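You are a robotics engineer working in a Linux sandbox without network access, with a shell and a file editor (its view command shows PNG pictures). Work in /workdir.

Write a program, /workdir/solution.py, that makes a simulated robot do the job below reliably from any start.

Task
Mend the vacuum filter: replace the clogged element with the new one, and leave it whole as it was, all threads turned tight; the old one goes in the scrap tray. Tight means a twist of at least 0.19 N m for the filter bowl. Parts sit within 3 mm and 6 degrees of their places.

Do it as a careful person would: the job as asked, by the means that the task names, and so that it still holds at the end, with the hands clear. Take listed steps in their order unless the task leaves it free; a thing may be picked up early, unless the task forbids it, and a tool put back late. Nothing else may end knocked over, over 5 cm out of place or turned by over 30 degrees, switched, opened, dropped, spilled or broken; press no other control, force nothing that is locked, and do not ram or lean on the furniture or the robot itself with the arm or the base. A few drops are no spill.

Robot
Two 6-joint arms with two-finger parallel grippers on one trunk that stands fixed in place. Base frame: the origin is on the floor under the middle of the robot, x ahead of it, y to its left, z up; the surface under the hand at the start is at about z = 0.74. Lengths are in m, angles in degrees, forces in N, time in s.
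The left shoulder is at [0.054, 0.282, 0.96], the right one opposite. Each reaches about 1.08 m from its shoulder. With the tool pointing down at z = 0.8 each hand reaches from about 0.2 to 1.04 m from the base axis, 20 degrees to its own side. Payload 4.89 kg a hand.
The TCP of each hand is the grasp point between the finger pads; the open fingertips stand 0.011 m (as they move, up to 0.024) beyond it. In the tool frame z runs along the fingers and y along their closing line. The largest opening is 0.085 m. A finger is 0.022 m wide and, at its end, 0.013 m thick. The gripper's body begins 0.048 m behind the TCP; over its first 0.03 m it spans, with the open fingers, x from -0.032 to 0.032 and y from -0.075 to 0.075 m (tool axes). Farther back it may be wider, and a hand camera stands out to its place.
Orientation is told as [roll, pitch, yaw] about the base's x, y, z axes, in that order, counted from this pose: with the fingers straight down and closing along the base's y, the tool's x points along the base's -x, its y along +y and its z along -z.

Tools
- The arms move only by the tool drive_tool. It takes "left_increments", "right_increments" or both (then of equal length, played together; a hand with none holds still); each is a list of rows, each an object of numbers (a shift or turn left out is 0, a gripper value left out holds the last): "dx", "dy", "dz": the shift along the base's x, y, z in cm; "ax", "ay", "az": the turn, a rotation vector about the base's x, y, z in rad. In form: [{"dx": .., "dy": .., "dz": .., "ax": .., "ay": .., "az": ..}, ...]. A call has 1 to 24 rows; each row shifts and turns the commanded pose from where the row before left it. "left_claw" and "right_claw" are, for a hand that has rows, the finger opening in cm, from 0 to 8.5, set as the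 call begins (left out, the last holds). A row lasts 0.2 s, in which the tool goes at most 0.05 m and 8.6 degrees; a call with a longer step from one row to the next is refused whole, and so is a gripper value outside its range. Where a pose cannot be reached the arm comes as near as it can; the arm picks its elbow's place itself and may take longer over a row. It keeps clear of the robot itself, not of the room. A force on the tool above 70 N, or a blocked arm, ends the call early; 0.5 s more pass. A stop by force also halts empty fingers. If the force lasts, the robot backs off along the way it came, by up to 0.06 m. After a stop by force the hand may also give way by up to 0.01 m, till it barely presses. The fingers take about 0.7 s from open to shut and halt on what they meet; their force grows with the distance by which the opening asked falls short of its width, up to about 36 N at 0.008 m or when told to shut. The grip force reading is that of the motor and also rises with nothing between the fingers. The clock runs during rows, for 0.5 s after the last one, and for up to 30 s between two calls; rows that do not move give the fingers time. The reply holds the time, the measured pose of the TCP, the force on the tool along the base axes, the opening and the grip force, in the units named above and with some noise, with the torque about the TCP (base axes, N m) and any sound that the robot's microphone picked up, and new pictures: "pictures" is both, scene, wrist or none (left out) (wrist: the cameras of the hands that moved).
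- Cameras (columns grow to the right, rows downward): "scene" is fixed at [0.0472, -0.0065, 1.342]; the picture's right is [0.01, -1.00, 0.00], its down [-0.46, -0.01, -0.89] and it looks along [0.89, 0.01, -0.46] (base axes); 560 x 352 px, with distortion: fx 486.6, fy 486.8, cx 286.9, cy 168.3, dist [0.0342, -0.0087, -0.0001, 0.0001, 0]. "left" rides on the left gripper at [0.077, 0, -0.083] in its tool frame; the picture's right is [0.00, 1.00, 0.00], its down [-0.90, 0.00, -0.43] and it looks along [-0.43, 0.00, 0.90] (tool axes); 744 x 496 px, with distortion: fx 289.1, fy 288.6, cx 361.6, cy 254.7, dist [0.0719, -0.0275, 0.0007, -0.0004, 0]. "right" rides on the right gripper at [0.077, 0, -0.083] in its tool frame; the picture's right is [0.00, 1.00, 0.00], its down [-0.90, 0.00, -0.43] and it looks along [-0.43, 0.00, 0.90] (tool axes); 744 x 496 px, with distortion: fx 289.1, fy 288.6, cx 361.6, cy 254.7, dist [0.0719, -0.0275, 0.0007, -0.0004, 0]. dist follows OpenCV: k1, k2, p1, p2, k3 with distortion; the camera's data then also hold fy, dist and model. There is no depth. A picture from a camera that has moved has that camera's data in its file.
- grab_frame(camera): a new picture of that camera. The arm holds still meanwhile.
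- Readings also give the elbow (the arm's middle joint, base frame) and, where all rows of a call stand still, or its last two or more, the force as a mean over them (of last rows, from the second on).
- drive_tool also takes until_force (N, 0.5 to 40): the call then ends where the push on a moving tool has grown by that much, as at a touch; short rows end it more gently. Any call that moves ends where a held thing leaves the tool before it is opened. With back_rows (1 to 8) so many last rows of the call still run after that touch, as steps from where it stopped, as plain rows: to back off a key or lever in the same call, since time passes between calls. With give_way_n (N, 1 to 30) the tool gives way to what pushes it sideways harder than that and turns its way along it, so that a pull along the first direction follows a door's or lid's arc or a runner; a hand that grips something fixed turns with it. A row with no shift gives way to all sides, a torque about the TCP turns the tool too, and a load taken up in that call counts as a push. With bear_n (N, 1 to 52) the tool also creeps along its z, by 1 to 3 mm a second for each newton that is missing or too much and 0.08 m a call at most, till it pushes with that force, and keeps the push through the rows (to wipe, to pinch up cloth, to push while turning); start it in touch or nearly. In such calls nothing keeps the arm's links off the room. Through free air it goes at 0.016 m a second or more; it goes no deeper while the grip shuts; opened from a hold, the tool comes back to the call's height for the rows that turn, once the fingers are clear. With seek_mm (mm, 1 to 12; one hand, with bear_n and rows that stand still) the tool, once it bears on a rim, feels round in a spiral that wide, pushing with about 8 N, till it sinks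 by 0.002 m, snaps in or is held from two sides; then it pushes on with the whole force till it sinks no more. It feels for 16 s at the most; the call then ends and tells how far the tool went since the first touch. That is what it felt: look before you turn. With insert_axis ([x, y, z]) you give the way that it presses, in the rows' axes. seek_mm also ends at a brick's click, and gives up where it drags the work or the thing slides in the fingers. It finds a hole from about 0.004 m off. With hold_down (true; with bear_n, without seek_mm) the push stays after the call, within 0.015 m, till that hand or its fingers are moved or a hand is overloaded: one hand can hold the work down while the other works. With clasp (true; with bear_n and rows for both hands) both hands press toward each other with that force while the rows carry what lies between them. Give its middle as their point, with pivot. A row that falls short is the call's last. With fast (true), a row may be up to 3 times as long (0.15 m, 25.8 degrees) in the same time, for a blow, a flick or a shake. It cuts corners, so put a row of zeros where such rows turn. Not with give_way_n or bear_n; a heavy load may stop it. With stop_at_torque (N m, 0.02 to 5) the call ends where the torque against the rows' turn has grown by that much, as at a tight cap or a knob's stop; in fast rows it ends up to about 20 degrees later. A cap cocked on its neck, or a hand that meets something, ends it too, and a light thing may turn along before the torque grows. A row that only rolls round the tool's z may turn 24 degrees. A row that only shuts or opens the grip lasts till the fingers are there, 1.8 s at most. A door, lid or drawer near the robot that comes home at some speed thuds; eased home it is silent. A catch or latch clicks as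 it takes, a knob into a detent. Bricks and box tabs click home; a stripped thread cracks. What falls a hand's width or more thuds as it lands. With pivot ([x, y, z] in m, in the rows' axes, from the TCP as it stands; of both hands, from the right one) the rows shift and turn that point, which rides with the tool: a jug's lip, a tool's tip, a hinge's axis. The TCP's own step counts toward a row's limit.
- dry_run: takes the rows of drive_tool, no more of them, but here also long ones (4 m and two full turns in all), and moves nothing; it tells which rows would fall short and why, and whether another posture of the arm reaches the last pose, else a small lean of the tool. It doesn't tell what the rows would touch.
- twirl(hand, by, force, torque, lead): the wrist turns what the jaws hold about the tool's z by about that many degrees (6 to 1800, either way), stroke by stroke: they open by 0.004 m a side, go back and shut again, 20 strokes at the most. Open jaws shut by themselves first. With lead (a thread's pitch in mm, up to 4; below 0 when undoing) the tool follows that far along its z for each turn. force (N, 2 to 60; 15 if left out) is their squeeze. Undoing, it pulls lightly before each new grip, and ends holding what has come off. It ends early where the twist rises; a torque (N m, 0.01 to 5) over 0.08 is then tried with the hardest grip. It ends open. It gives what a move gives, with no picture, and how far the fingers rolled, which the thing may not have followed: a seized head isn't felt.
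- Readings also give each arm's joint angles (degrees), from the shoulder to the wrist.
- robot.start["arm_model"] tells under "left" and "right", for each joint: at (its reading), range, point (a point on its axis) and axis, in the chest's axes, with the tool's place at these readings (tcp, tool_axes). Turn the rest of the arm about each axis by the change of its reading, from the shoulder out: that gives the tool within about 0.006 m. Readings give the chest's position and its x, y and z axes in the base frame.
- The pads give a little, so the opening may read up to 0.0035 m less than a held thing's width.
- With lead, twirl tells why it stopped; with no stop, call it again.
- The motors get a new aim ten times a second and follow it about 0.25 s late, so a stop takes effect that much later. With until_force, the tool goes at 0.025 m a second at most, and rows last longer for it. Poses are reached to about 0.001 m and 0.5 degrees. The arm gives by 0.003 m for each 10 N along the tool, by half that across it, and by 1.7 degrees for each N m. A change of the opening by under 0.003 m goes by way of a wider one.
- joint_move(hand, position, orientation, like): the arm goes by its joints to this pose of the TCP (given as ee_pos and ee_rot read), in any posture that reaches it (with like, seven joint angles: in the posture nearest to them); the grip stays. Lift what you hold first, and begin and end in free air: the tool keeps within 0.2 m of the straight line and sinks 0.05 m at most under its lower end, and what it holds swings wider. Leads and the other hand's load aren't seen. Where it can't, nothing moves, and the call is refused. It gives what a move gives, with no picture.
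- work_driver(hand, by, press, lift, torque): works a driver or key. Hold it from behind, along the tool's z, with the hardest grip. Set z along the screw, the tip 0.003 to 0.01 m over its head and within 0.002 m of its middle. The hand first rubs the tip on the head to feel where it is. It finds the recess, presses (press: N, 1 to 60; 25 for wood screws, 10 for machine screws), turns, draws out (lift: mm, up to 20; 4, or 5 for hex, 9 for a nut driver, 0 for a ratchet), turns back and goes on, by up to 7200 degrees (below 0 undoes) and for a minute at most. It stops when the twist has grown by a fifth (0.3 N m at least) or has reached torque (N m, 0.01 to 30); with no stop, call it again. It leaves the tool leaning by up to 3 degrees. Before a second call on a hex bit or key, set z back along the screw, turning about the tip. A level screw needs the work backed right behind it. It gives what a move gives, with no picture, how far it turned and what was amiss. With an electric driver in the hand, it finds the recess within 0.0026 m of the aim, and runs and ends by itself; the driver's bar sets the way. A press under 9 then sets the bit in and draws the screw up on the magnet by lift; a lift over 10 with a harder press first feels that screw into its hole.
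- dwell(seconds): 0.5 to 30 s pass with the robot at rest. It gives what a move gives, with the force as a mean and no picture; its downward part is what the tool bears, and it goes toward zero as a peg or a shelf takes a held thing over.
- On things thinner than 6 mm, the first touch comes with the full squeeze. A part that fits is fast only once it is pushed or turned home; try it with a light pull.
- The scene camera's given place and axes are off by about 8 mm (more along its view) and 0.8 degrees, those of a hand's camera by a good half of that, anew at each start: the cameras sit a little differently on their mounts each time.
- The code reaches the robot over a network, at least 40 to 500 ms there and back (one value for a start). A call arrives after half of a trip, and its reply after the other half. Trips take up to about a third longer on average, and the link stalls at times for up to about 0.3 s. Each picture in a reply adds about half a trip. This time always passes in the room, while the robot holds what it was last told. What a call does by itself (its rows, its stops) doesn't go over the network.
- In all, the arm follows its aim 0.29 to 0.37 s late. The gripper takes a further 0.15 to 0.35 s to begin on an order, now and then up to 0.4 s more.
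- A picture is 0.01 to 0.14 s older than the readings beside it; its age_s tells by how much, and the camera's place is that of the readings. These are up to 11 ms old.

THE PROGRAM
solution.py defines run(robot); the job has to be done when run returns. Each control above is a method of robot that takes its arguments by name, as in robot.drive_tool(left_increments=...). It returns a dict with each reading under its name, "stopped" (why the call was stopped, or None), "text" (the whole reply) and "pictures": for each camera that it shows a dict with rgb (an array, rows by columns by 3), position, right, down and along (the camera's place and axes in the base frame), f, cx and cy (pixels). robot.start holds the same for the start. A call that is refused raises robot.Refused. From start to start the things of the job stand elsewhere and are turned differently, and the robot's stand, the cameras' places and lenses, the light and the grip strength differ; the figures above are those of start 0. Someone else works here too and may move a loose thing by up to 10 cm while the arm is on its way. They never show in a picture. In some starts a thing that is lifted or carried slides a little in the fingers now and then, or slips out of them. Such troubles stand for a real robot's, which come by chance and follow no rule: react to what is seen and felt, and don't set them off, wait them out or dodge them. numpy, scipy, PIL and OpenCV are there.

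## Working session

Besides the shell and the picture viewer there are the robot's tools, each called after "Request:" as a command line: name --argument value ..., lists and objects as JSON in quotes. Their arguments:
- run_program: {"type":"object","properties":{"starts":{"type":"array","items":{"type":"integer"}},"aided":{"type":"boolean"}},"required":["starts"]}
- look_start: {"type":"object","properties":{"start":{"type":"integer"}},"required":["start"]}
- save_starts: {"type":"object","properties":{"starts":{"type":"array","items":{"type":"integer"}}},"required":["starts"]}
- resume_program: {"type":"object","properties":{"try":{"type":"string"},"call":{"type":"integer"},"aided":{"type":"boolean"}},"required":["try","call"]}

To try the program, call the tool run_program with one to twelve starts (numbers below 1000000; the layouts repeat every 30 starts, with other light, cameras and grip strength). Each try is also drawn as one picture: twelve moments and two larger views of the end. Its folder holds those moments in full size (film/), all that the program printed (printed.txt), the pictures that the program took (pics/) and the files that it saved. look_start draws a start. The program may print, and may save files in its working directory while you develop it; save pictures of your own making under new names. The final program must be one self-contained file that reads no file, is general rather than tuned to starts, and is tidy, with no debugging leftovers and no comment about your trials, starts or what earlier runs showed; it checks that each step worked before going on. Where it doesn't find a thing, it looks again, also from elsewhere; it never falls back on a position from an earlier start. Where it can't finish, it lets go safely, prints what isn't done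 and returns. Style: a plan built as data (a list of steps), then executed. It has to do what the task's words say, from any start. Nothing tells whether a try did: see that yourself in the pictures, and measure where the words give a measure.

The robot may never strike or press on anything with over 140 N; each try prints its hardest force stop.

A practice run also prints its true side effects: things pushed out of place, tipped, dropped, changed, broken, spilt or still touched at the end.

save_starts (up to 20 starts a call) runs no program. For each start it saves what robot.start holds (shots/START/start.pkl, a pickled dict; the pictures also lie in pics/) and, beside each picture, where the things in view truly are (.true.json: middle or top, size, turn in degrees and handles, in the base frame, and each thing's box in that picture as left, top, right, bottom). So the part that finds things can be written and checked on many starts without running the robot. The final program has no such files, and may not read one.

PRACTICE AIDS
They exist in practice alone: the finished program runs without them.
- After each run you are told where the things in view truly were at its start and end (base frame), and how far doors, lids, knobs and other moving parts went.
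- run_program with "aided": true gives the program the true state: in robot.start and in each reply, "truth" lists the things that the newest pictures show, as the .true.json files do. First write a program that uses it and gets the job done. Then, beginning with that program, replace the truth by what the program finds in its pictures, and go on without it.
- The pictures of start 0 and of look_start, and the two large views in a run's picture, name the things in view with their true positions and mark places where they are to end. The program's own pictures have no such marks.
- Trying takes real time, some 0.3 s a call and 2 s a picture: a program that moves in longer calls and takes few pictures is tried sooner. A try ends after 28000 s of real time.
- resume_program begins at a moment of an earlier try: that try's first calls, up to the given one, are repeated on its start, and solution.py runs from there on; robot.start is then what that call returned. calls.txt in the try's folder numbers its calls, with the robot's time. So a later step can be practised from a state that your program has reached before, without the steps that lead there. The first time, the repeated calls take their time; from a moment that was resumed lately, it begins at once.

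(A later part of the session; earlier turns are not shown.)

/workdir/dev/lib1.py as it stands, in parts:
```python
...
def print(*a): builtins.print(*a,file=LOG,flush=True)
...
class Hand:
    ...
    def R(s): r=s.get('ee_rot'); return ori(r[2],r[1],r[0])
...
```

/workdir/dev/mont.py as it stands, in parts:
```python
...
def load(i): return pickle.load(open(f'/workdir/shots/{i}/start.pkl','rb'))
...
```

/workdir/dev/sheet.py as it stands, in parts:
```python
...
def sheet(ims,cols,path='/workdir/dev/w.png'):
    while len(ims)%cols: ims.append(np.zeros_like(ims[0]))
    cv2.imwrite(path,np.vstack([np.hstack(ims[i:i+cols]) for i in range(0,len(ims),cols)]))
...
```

```bash
cd /workdir; ls runs; ls runs/010_start8 | head -80; cat dev/sheet.py dev/mont.py; ls shots/0 shots/0/*
```

```text
002_start2
003_start2
004_start2
005_start2
006_start2
007_start2
008_start0
008_start1
008_start3
008_start4
008_start5
008_start6
009_start6
010_start10
010_start11
010_start12
010_start13
010_start14
010_start15
010_start7
010_start8
01_survey_left.pkl
02_survey_left.pkl
03_survey_right.pkl
04_survey_right.pkl
05_cal_right.pkl
06_cal_right.pkl
07_cal_right.pkl
08_cal_right.pkl
09_bowl_up_right.pkl
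10_bowl_carried_right.pkl
11_bowl_down_right.pkl
12_old_right.pkl
13_old_up_right.pkl
14_old_carried_right.pkl
15_old_down_right.pkl
16_spigot_right.pkl
17_new_right.pkl
18_new_around_right.pkl
19_new_up_right.pkl
20_new_carried_right.pkl
21_new_in_right.pkl
22_bowl_right.pkl
23_bowl_around_right.pkl
24_bowl_up2_right.pkl
25_bowl_carried2_right.pkl
26_bowl_on_right.pkl
27_screw_right.pkl
28_screw_right.pkl
29_screw_right.pkl
30_screw_right.pkl
31_screw_right.pkl
32_screw_right.pkl
33_end_right.pkl
calls.txt
film
film.png
log.txt
pics
printed.txt
solution.py
import sys,pickle,cv2,numpy as np
def sheet(ims,cols,path='/workdir/dev/w.png'):
    while len(ims)%cols: ims.append(np.zeros_like(ims[0]))
    cv2.imwrite(path,np.vstack([np.hstack(ims[i:i+cols]) for i in range(0,len(ims),cols)]))
if __name__=='__main__':
    d=sys.argv[1]; ims=[]
    for n in sys.argv[2:]:
        im=pickle.load(open(f'{d}/{n}.pkl','rb'))['pic']['rgb'][60:496,170:560,::-1].copy()
        cv2.putText(im,n,(5,20),0,0.7,(0,255,255),2); ims.append(im)
    sheet(ims,4)
import pickle, numpy as np, cv2, json, sys
def load(i): return pickle.load(open(f'/workdir/shots/{i}/start.pkl','rb'))
if __name__=='__main__':
  for name,ids in (('a',range(0,9)),('b',range(9,18))):
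    ims=[]
    for i in ids:
        im=load(i)['pictures']['scene']['rgb'][:,:,::-1].copy()
        im=cv2.resize(im,(560,352))
        cv2.putText(im,str(i),(5,20),0,0.7,(0,255,255),2)
        ims.append(im)
    cv2.imwrite(f'dev/scene_{name}.png',np.vstack([np.hstack(ims[r*3:r*3+3]) for r in range(3)]))
shots/0/start.pkl

shots/0:
pics
start.pkl

shots/0/pics:
000_left.json
000_left.png
000_left.true.json
000_right.json
000_right.png
000_right.true.json
000_scene.json
000_scene.png
000_scene.true.json
```

```bash
cd /workdir; cat > dev/full.py <<'E'
import sys,pickle,cv2,numpy as np
sys.path.insert(0,'/workdir/dev')
from sheet import sheet
ims=[]
for a in sys.argv[2:]:
    im=pickle.load(open(f'/workdir/runs/{a}.pkl','rb'))['pic']['rgb'][:,:,::-1].copy()
    cv2.putText(im,a,(5,20),0,0.6,(0,255,255),2); ims.append(im)
sheet(ims,int(sys.argv[1]))
E
python dev/full.py 2 010_start8/01_survey_left 010_start8/02_survey_left 010_start8/03_survey_right 010_start8/04_survey_right 010_start8/05_cal_right 010_start8/06_cal_right; python -c "
import pickle,pprint
d=pickle.load(open('/workdir/runs/010_start8/05_cal_right.pkl','rb')); pprint.pprint(d['truth'],width=200); print({k:v for k,v in d['pic'].items() if k!='rgb'}, d['pos'], d['R'])"
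```

```text
[{'centre': [0.447, -0.124, 0.766], 'foot_top_z': [0.74, 0.792], 'name': 'new element', 'size': [0.03, 0.03, 0.052], 'tilt': 0, 'yaw': 70.0},
 {'centre': [0.485, 0.0, 0.817], 'foot_top_z': [0.782, 0.852], 'name': 'filter bowl', 'size': [0.057, 0.057, 0.07], 'tilt': 0, 'yaw': -90.0},
 {'centre': [0.485, 0.0, 0.808], 'foot_top_z': [0.782, 0.834], 'name': 'clogged element', 'size': [0.03, 0.03, 0.052], 'tilt': 0, 'yaw': -90.0},
 {'name': 'scrap', 'size': [0.144, 0.104], 'top': [0.465, 0.235, 0.744], 'yaw': -90.0},
 {'centre': [0.465, 0.235, 0.757], 'foot_top_z': [0.74, 0.775], 'name': 'scrap tray', 'size': [0.15, 0.11, 0.035], 'tilt': 0, 'yaw': -90.0},
 {'centre': [0.788, 0.012, 0.873], 'foot_top_z': [0.74, 1.005], 'name': 'filter leaflet', 'size': [0.42, 0.193, 0.265], 'tilt': 0, 'yaw': -97.0},
 {'centre': [0.515, -0.34, 0.756], 'foot_top_z': [0.74, 0.772], 'name': 'wet pulp pot', 'size': [0.048, 0.048, 0.032], 'tilt': 0, 'yaw': -103.0}]
{'position': array([4.0600e-01, 9.0000e-04, 1.0491e+00]), 'right': array([-2.7e-03,  1.0e+00,  8.0e-04]), 'down': array([0.9021, 0.002 , 0.4315]), 'along': array([ 0.4315,  0.0019, -0.9021]), 'f': 289.1, 'cx': 361.6, 'cy': 254.7, 'fy': 288.6, 'dist': array([ 0.0719, -0.0275,  0.0007, -0.0004,  0.    ]), 'model': 'radial', 'age_s': 0.095} [ 4.838e-01 -3.000e-04  9.680e-01] [[-9.99998477e-01 -1.74532571e-03 -3.04617110e-06]
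 [-1.74532837e-03  9.99996954e-01  1.74532571e-03]
 [ 2.11758237e-22  1.74532837e-03 -9.99998477e-01]]
```

View /workdir/dev/w.png

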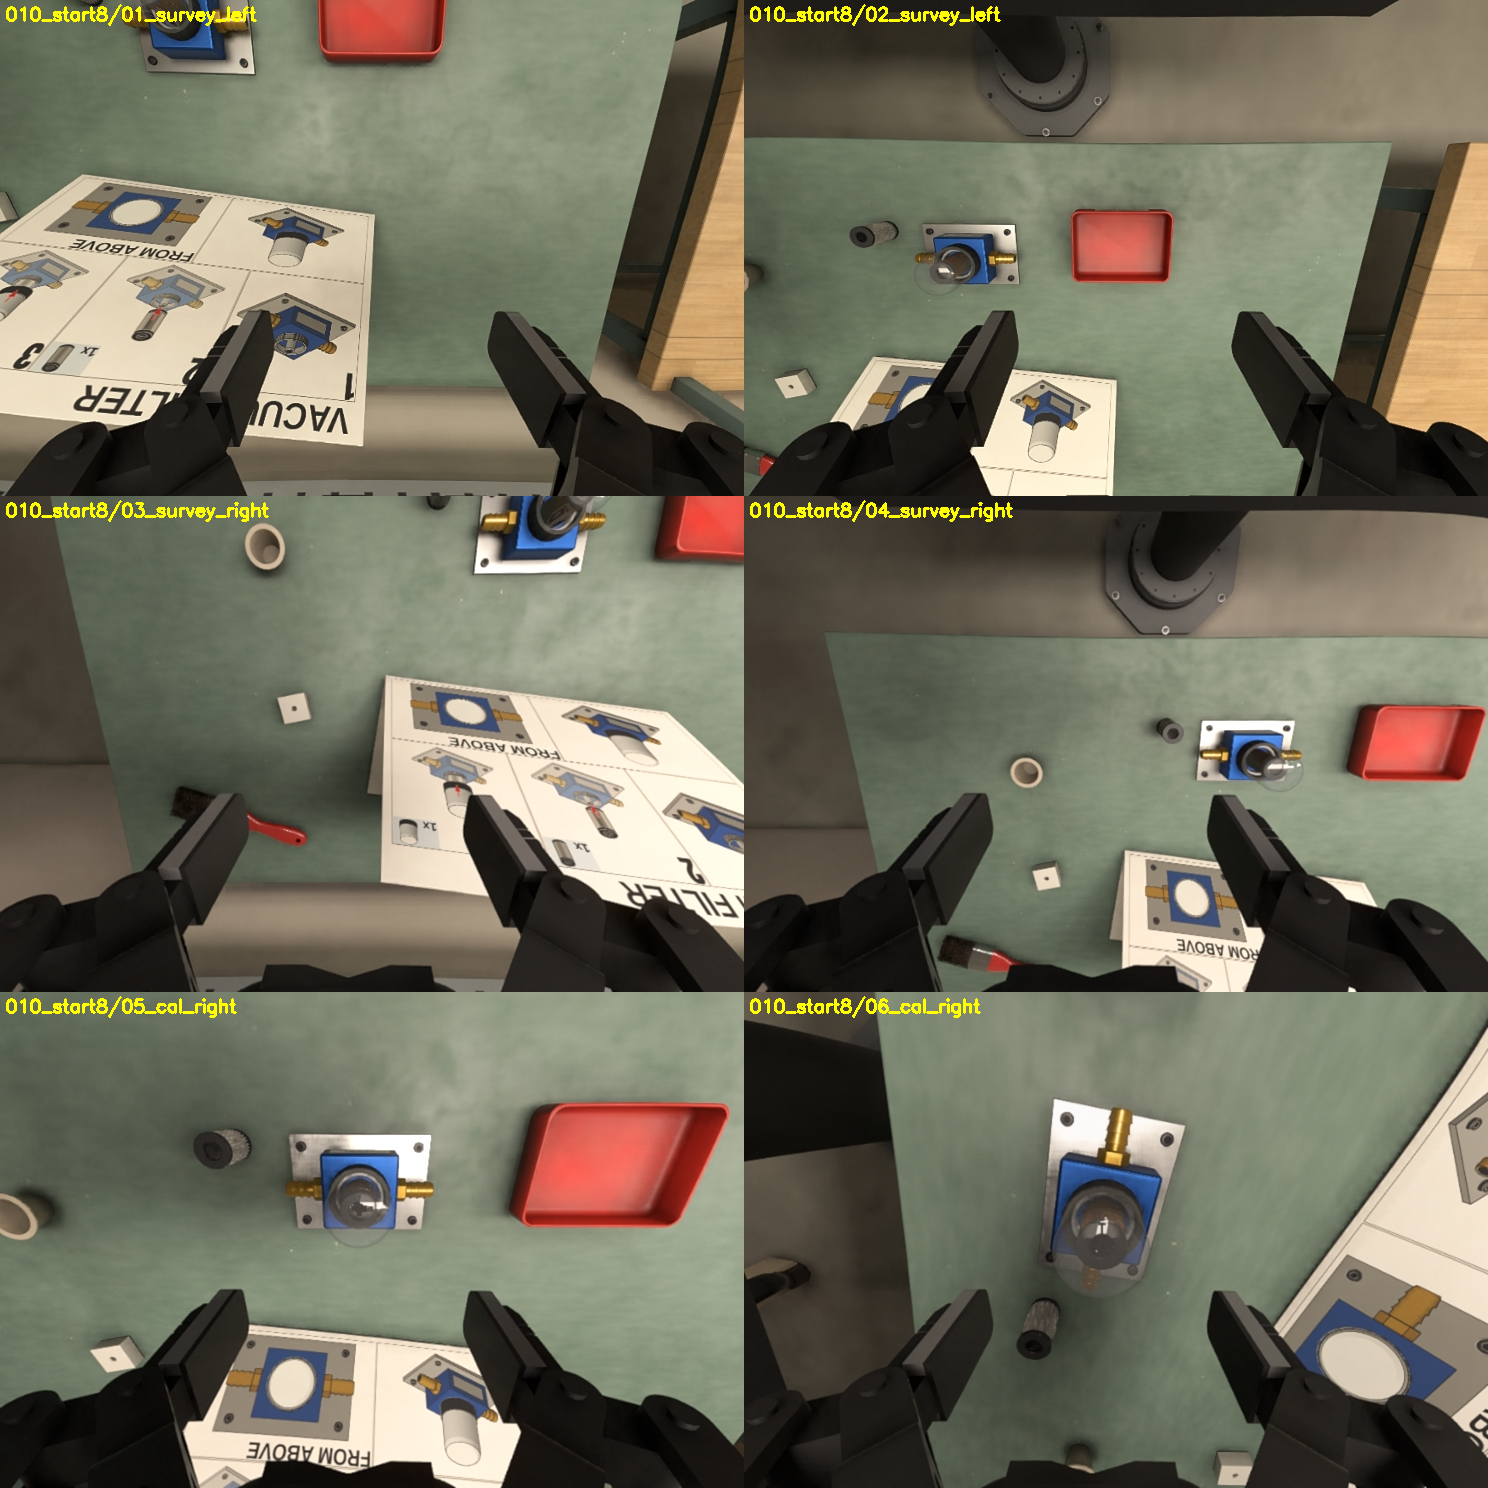

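```bash
cd /workdir; cat > dev/cam.py <<'E'
import numpy as np, cv2, pickle, glob
class Cam:
    def __init__(s,p):
        s.rgb=p['rgb']; s.c=np.array(p['position'],float); s.R=np.array([p['right'],p['down'],p['along']],float)
        s.K=np.array([[p['f'],0,p['cx']],[0,p['fy'],p['cy']],[0,0,1]]); s.d=np.array(p['dist'],float)
    def px(s,P):
        P=np.asarray(P,float); q=(P-s.c)@s.R.T; x=q[...,0]/q[...,2]; y=q[...,1]/q[...,2]; r=x*x+y*y
        k1,k2,p1,p2,k3=s.d; g=1+r*(k1+r*(k2+r*k3))
        return np.stack([s.K[0,0]*(x*g+2*p1*x*y+p2*(r+2*x*x))+s.K[0,2],s.K[1,1]*(y*g+p1*(r+2*y*y)+2*p2*x*y)+s.K[1,2]],-1)
def L(path): return pickle.load(open(path,'rb'))
def T(d): return {t['name']:t for t in d['truth']}
RUNS=sorted(glob.glob('/workdir/runs/008_start*')+glob.glob('/workdir/runs/010_start*'),key=lambda s:int(s.split('start')[1]))
def crop(d,P,half=0.09,size=360):
    c=Cam(d['pic']); u=c.px(P); z=(np.array(P)-c.c)@c.R[2]; h=half/z*c.K[0,0]; k=size/2/h
    M=np.array([[k,0,size/2-k*u[0]],[0,k,size/2-k*u[1]]])
    return cv2.warpAffine(np.ascontiguousarray(c.rgb[:,:,::-1]),M,(size,size),flags=cv2.INTER_CUBIC)
E
cat > dev/v1.py <<'E'
import sys; sys.path.insert(0,'/workdir/dev')
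from cam import *; from sheet import sheet
ims=[]
for r in RUNS:
    d=L(glob.glob(r+'/08_cal*')[0]); t=T(d)['clogged element']
    im=crop(d,[*t['centre'][:2],0.77],0.085,380); cv2.putText(im,r.split('start')[1],(5,20),0,0.7,(0,255,255),2); ims.append(im)
sheet(ims,4)
E
python dev/v1.py
```

```text
(no output)
```

View /workdir/dev/w.png

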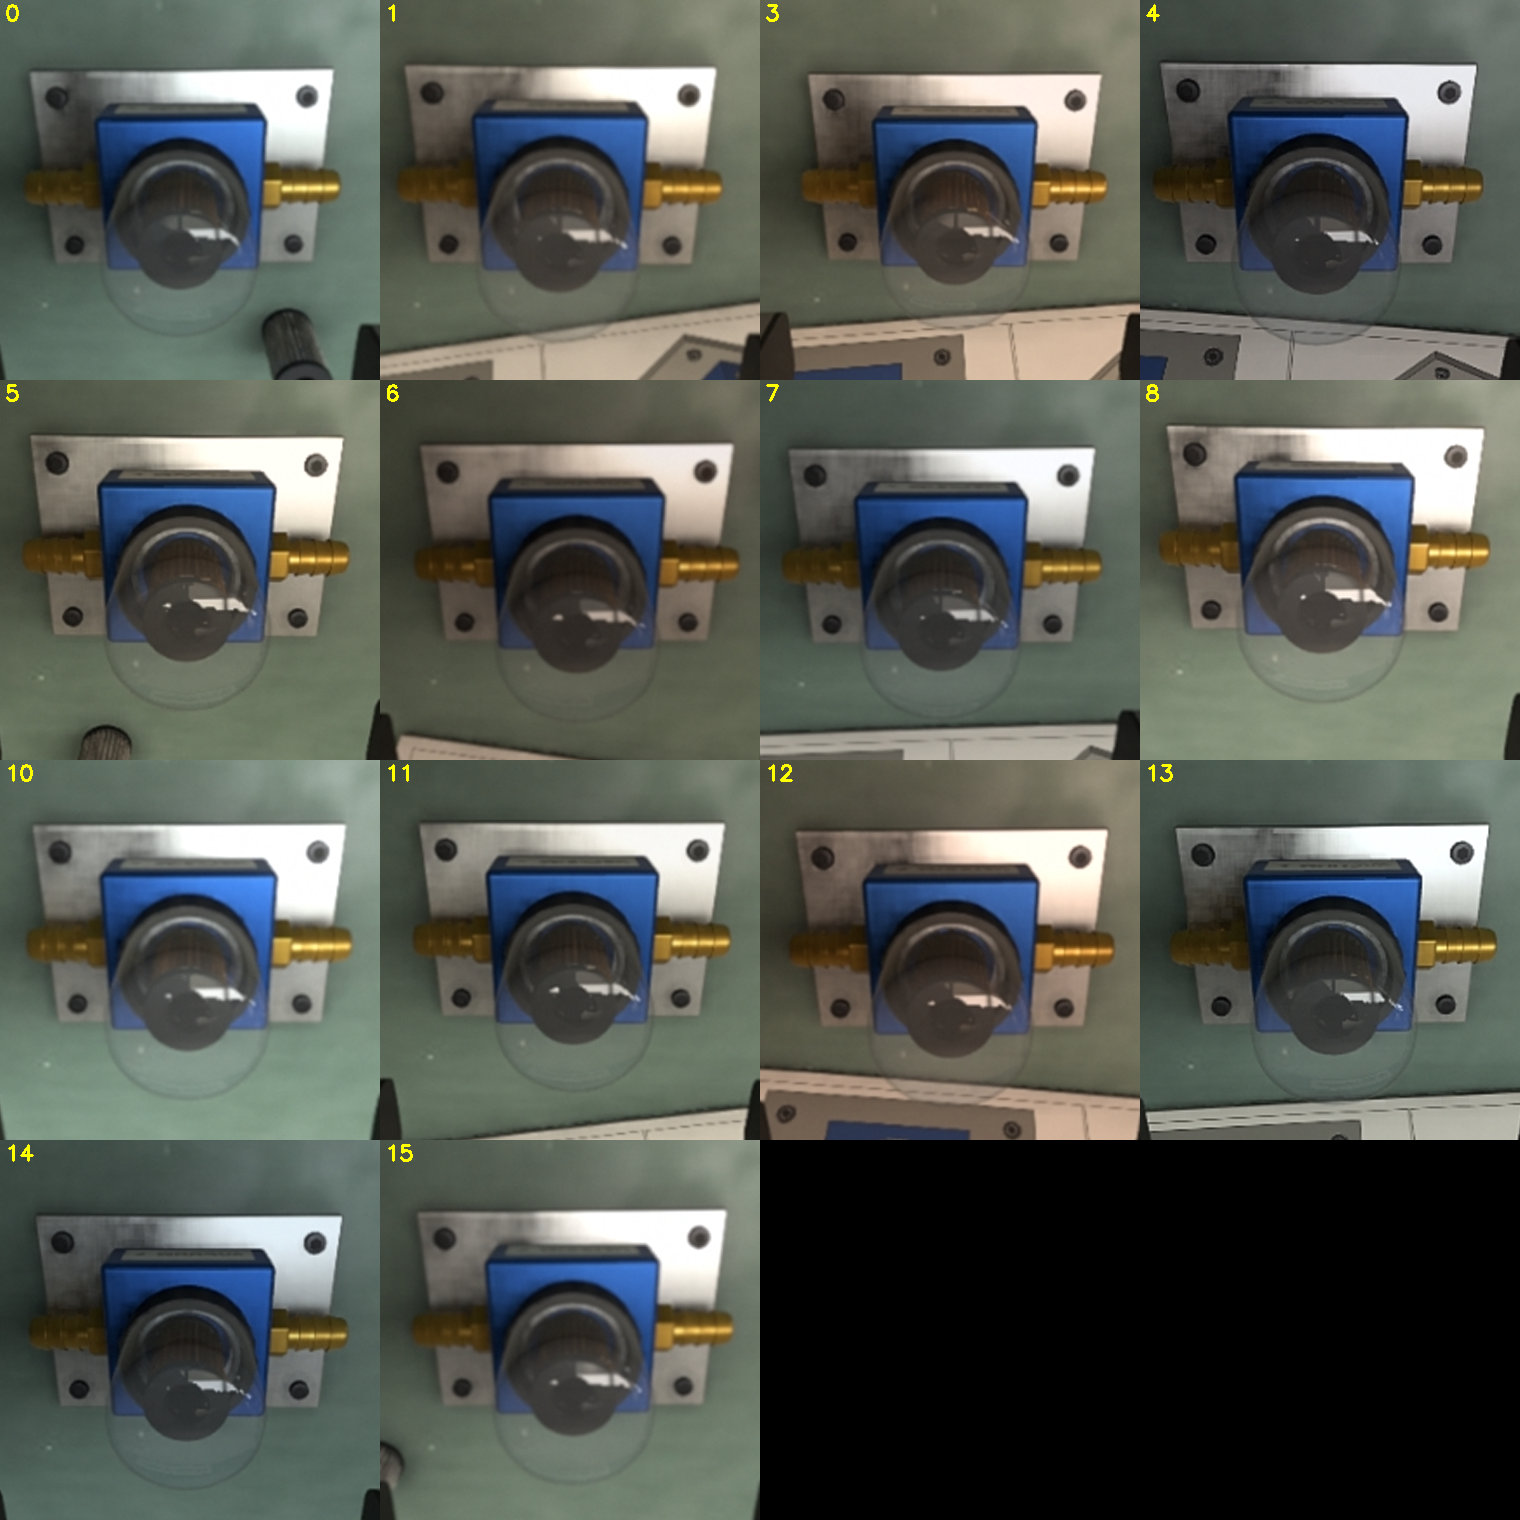

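```bash
cd /workdir; cat > dev/v2.py <<'E'
import sys; sys.path.insert(0,'/workdir/dev')
from cam import *; from sheet import sheet
ims=[]
for r in [RUNS[i] for i in (0,3,5,7,10,13)]:
    for tag,n,h in (('bowl_down','filter bowl',0.07),('old_right','clogged element',0.07),('spigot',None,0.07),('new_right','new element',0.05),('new_in','new element',0.07),('bowl_right','filter bowl',0.07)):
        g=sorted(glob.glob(r+f'/*_{tag}*')) or sorted(glob.glob(r+f'/*_{tag.replace("right","left")}*'))
        try:
            d=L(g[-1])
            P=T(d)[n]['centre'] if n else [*d['pos'][:2],0.79]
            im=crop(d,P,h,256)
        except Exception as e: im=np.zeros((256,256,3),np.uint8)
        cv2.putText(im,r.split('start')[1]+tag,(5,15),0,0.5,(0,255,255),1); ims.append(im)
sheet(ims,6)
E
python dev/v2.py
```

```text
(no output)
```

View /workdir/dev/w.png

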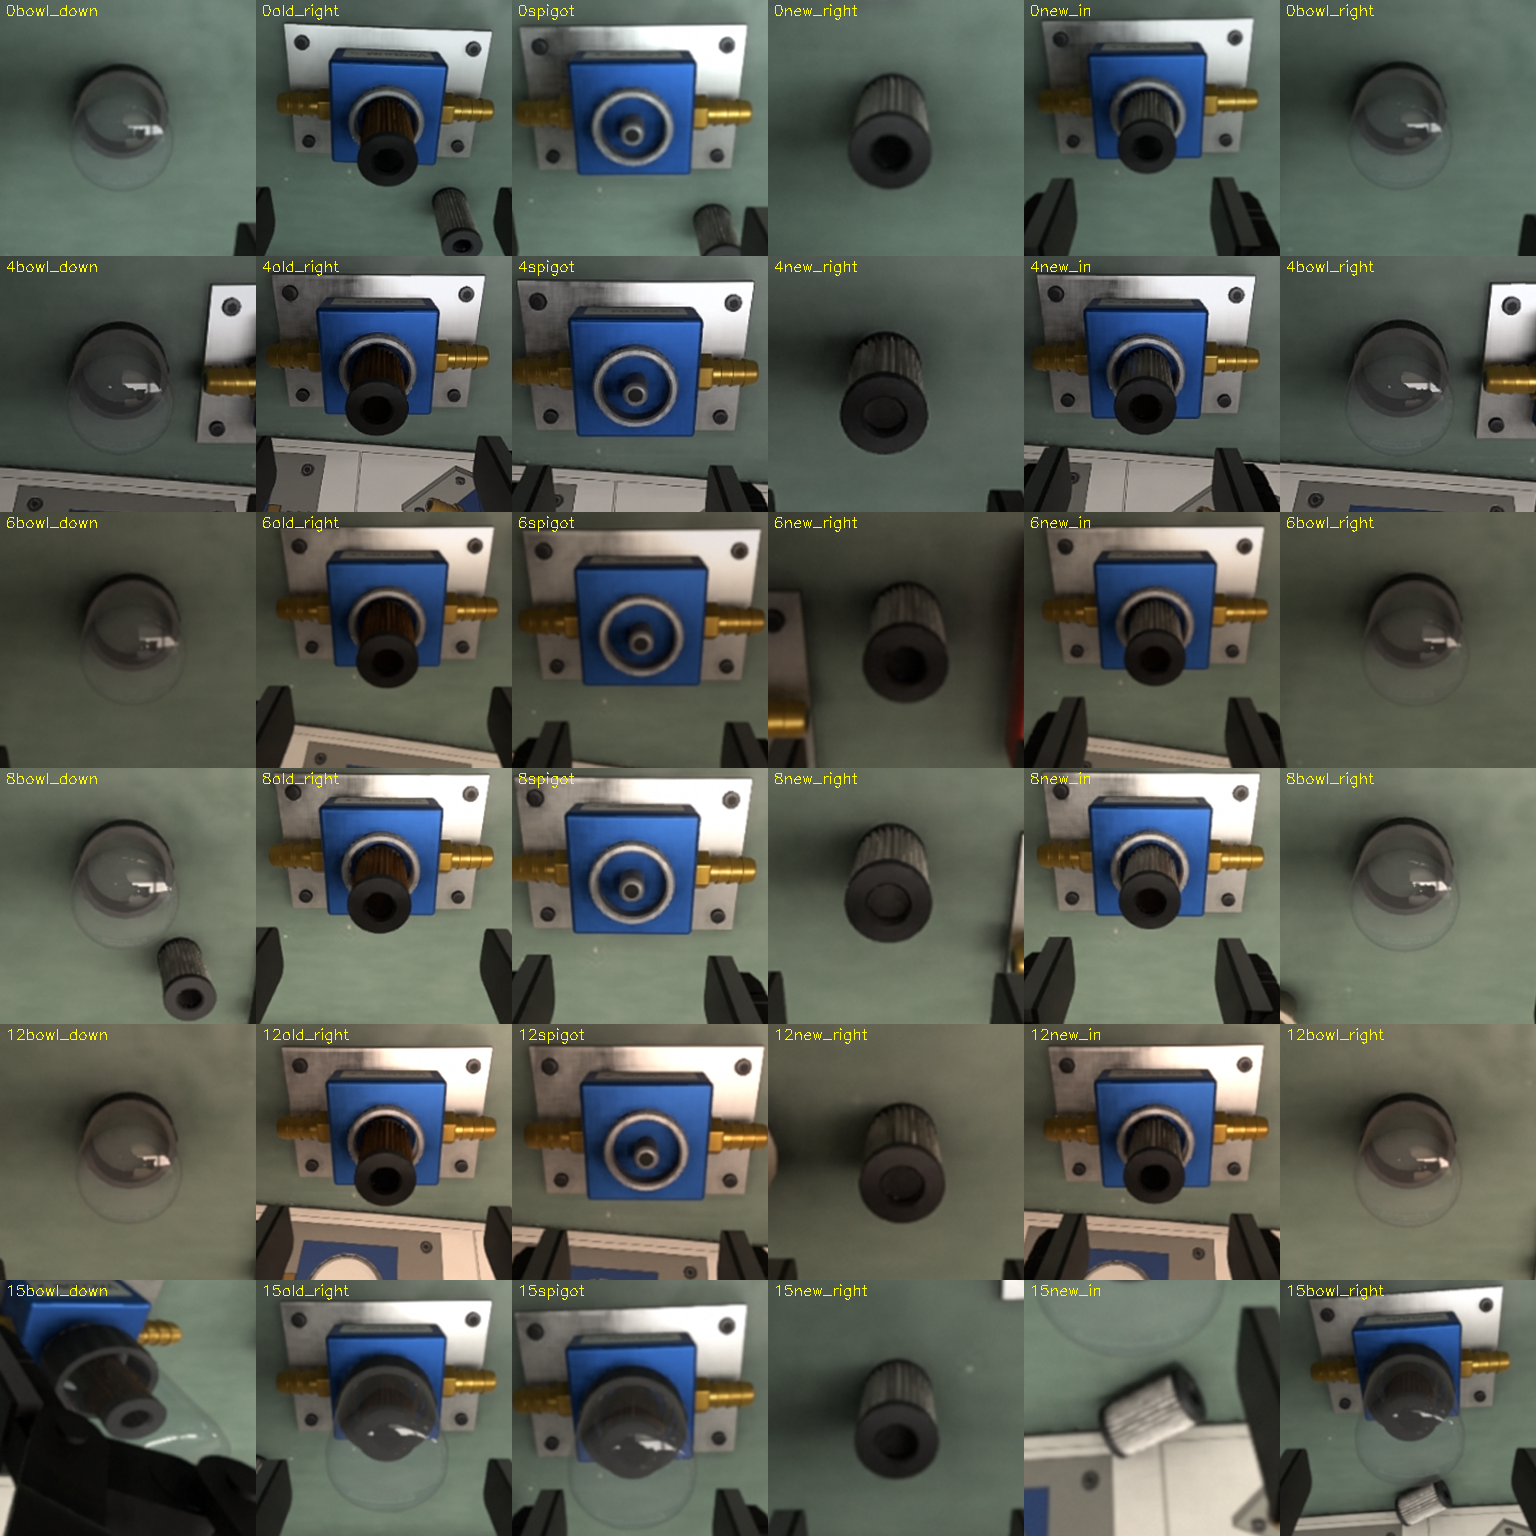

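```bash
cd /workdir; cat > dev/v3.py <<'E'
import sys; sys.path.insert(0,'/workdir/dev')
from cam import *; from sheet import sheet
ims=[]
for a in ['008_start0/*bowl_up_*','008_start0/*old_up*','008_start0/*new_up*','008_start0/*new_carried*','008_start5/*old_carried*','008_start5/*new_carried*','010_start8/*bowl_carried2*','010_start8/*bowl_on*','010_start8/*old_down*','010_start7/10_*','010_start10/24_*','010_start10/37_*']:
    g=glob.glob('/workdir/runs/'+a); d=L(g[0]); im=d['pic']['rgb'][:,:,::-1]
    im=im[60:496,170:560].copy() if len(ims)<9 else cv2.resize(im[0:496,150:594],(390,436))
    cv2.putText(im,a,(5,15),0,0.5,(0,255,255),1); ims.append(im)
sheet(ims,4)
E
python dev/v3.py; grep -h "SEE\|left the tool" runs/010_start7/log.txt | head -8 | cut -c1-200;  grep -h "SEE\|left the tool" runs/010_start10/log.txt | cut -c1-200 | sed -n 12,22p
```

```text
   SEE bowl_up filter bowl ([0.435, -0.001, 0.873], 'rel', [-0.3, 0.1, -11.4], 'yaw', -80.0, 'tilt', 0) gap 0.052
    TEXT: ['stopped in row 11 (right hand): the held thing left the tool; the commanded pose is now the measured one']
   SEE bowl_carried filter bowl ([0.307, -0.001, 0.768], 'rel', [-57.9, 83.6, -115.4], 'yaw', 145.0, 'tilt', 92) gap 0.0
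   SEE bowl_down filter bowl ([0.445, -0.591, 0.028], 'rel', [109.5, -473.2, -871.7], 'yaw', -115.0, 'tilt', 92) gap 0.0755
   SEE old clogged element ([0.435, 0.0, 0.808], 'rel', [1.0, -0.9, -72.6], 'yaw', -90.0, 'tilt', 0) gap 0.0755
   SEE old_up clogged element ([0.435, -0.001, 0.85], 'rel', [1.5, -0.1, -19.9], 'yaw', -90.0, 'tilt', 0) gap 0.03
   SEE old_carried clogged element ([0.417, 0.236, 0.85], 'rel', [0.5, -0.6, -19.1], 'yaw', -90.0, 'tilt', 0) gap 0.03
   SEE old_carried scrap tray ([0.415, 0.235, 0.757], 'rel', [-1.5, -1.6, -112.1], 'yaw', -90.0, 'tilt', 0) gap 0.03
   SEE new_around new element ([0.475, -0.199, 0.766], 'rel', [-0.4, 1.2, -19.2], 'yaw', -93.0, 'tilt', 0) gap 0.0551
   SEE new_up new element ([0.475, -0.199, 0.846], 'rel', [0.5, -0.1, -18.1], 'yaw', -93.0, 'tilt', 0) gap 0.03
   SEE new_carried new element ([0.434, -0.051, 0.847], 'rel', [0.1, 1.2, -19.0], 'yaw', -93.0, 'tilt', 0) gap 0.03
   SEE new_in new element ([0.435, -0.05, 0.808], 'rel', [-1.0, 1.1, -92.9], 'yaw', -93.0, 'tilt', 0) gap 0.0499
   SEE new_in filter bowl ([0.336, -0.169, 0.775], 'rel', [-100.0, -117.9, -125.9], 'yaw', 0.0, 'tilt', 0) gap 0.0499
   SEE bowl filter bowl ([0.336, -0.169, 0.775], 'rel', [1.0, -0.9, -103.8], 'yaw', 0.0, 'tilt', 0) gap 0.0849
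   SEE bowl_around filter bowl ([0.336, -0.169, 0.775], 'rel', [-1.9, 0.2, -9.8], 'yaw', 0.0, 'tilt', 0) gap 0.0849
    TEXT: ['stopped in row 5 (right hand): the held thing left the tool; the commanded pose is now the measured one']
   SEE bowl_up2 filter bowl ([0.338, -0.077, 0.768], 'rel', [0.7, 90.1, -123.0], 'yaw', -3.0, 'tilt', 92) gap 0.0001
   SEE bowl_carried2 filter bowl ([0.338, -0.077, 0.768], 'rel', [-97.9, -26.3, -122.1], 'yaw', -3.0, 'tilt', 92) gap 0.0001
   SEE bowl_on filter bowl ([0.338, -0.077, 0.768], 'rel', [-98.5, -27.1, -89.3], 'yaw', -3.0, 'tilt', 92) gap 0.0702
```

View /workdir/dev/w.png

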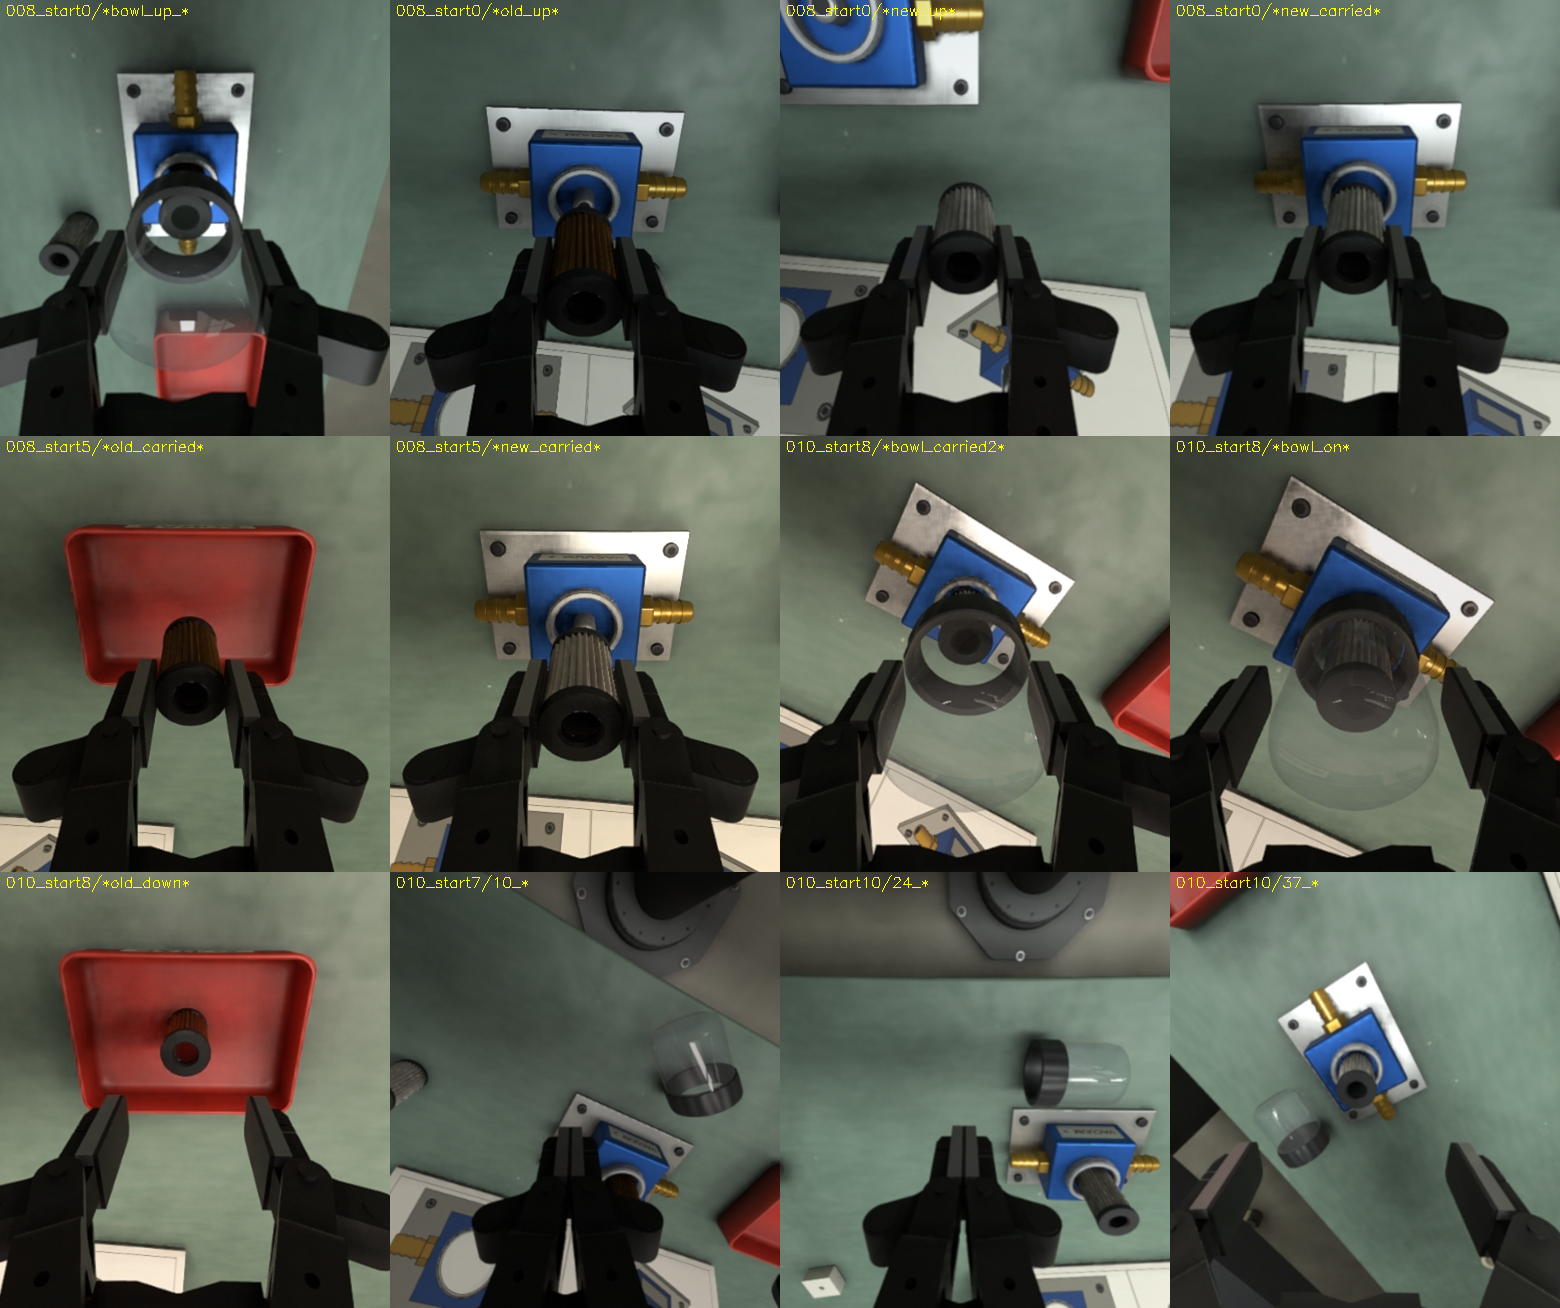

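```bash
cd /workdir; cat > dev/v4.py <<'E'
import sys; sys.path.insert(0,'/workdir/dev')
from cam import *; from sheet import sheet
def feats(rgb):
    l=np.log(cv2.GaussianBlur(rgb.astype(np.float32),(0,0),1.0)+6)
    return l.mean(2), l[...,0]-l[...,1], l[...,2]-l[...,1]
for r in RUNS:
    out=[]
    for g in sorted(glob.glob(r+'/*.pkl'))[:12:1]:
        d=L(g); lum,u,v=feats(d['pic']['rgb'])
        gr=-(u+v)/2
        H,ue,ve=np.histogram2d(u.ravel(),v.ravel(),bins=100,range=[[-.6,.4],[-.6,.4]],weights=((gr>np.percentile(gr,70))).ravel())
        H=cv2.GaussianBlur(H,(0,0),1.5); i,j=np.unravel_index(H.argmax(),H.shape)
        m=(abs(u-ue[i]-.005)<.03)&(abs(v-ve[j]-.005)<.03)
        out.append(f'{ue[i]+.005:.2f},{ve[j]+.005:.2f},{np.exp(np.median(lum[m]))-6:.0f}')
    print(r.split('start')[1].rjust(2),' | '.join(out[:9]))
E
python dev/v4.py
cat > dev/v5.py <<'E'
import sys; sys.path.insert(0,'/workdir/dev')
from cam import *; from sheet import sheet
ims=[]
for a in ['008_start4/11*','008_start6/11*','010_start12/04*','010_start10/24_*']:
    d=L(glob.glob('/workdir/runs/'+a)[0]); rgb=d['pic']['rgb']
    l=np.log(cv2.GaussianBlur(rgb.astype(np.float32),(0,0),1.0)+6); u=l[...,0]-l[...,1]; v=l[...,2]-l[...,1]
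    gr=-(u+v)/2
    ims.append(rgb[:380,:,::-1].copy()); ims.append(cv2.applyColorMap(np.clip((gr[:380]+0.1)/0.4*255,0,255).astype(np.uint8),cv2.COLORMAP_JET))
sheet(ims,2)
E
python dev/v5.py
```

```text
 0 -0.19,-0.10,89 | -0.19,-0.11,84 | -0.18,-0.11,81 | -0.17,-0.11,82 | -0.19,-0.12,86 | -0.18,-0.11,104 | -0.17,-0.10,90 | -0.18,-0.11,93 | -0.17,-0.10,102
 1 -0.06,-0.21,89 | -0.05,-0.20,89 | -0.07,-0.18,87 | -0.07,-0.18,84 | -0.08,-0.18,83 | -0.07,-0.18,88 | -0.06,-0.17,98 | -0.08,-0.18,86 | -0.06,-0.17,92
 3 -0.11,-0.15,99 | -0.10,-0.16,90 | -0.03,-0.20,87 | -0.03,-0.20,82 | -0.04,-0.20,95 | -0.03,-0.19,104 | -0.02,-0.18,95 | -0.04,-0.20,95 | -0.02,-0.19,88
 4 -0.12,-0.10,94 | -0.11,-0.09,115 | -0.12,-0.09,90 | -0.12,-0.09,79 | -0.13,-0.10,84 | -0.12,-0.09,85 | -0.11,-0.08,95 | -0.13,-0.10,71 | -0.11,-0.09,82
 5 -0.12,-0.19,135 | -0.13,-0.20,120 | -0.09,-0.19,91 | -0.09,-0.20,101 | -0.10,-0.20,91 | -0.09,-0.19,111 | -0.09,-0.19,106 | -0.10,-0.20,92 | -0.09,-0.19,106
 6 -0.09,-0.13,88 | -0.10,-0.14,89 | -0.04,-0.20,67 | -0.04,-0.20,64 | -0.04,-0.20,74 | -0.04,-0.19,77 | -0.03,-0.19,76 | -0.04,-0.20,67 | -0.03,-0.19,67
 7 -0.14,-0.15,96 | -0.14,-0.14,98 | -0.13,-0.12,77 | -0.12,-0.12,84 | -0.14,-0.13,79 | -0.12,-0.12,94 | -0.12,-0.11,86 | -0.13,-0.13,84 | -0.12,-0.12,84
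 8 -0.08,-0.19,117 | -0.09,-0.20,117 | -0.07,-0.16,101 | -0.07,-0.16,121 | -0.08,-0.17,116 | -0.08,-0.17,114 | -0.07,-0.16,126 | -0.08,-0.17,113 | -0.07,-0.16,126
10 -0.13,-0.14,109 | -0.14,-0.14,118 | -0.15,-0.12,95 | -0.16,-0.12,103 | -0.16,-0.12,117 | -0.16,-0.12,120 | -0.16,-0.11,123 | -0.16,-0.12,117 | -0.16,-0.12,119
11 -0.12,-0.13,116 | -0.12,-0.13,129 | -0.12,-0.16,70 | -0.12,-0.15,93 | -0.12,-0.16,88 | -0.11,-0.15,98 | -0.11,-0.15,94 | -0.12,-0.16,86 | -0.11,-0.15,88
12 -0.12,-0.14,93 | -0.11,-0.13,107 | -0.01,-0.20,94 | -0.01,-0.20,87 | -0.02,-0.20,91 | -0.01,-0.19,99 | 0.01,-0.19,99 | -0.02,-0.20,85 | 0.01,-0.19,96
13 -0.15,-0.11,94 | -0.15,-0.11,107 | -0.16,-0.12,93 | -0.16,-0.12,89 | -0.17,-0.12,80 | -0.16,-0.11,94 | -0.15,-0.11,96 | -0.17,-0.12,84 | -0.16,-0.11,87
14 -0.11,-0.11,100 | -0.12,-0.11,92 | -0.19,-0.08,88 | -0.19,-0.08,85 | -0.19,-0.08,88 | -0.19,-0.08,93 | -0.18,-0.07,91 | -0.20,-0.08,84 | -0.18,-0.07,100
15 -0.09,-0.17,131 | -0.10,-0.17,119 | -0.11,-0.14,80 | -0.11,-0.14,92 | -0.12,-0.14,87 | -0.12,-0.14,102 | -0.11,-0.13,99 | -0.12,-0.14,89 | -0.11,-0.13,109
```

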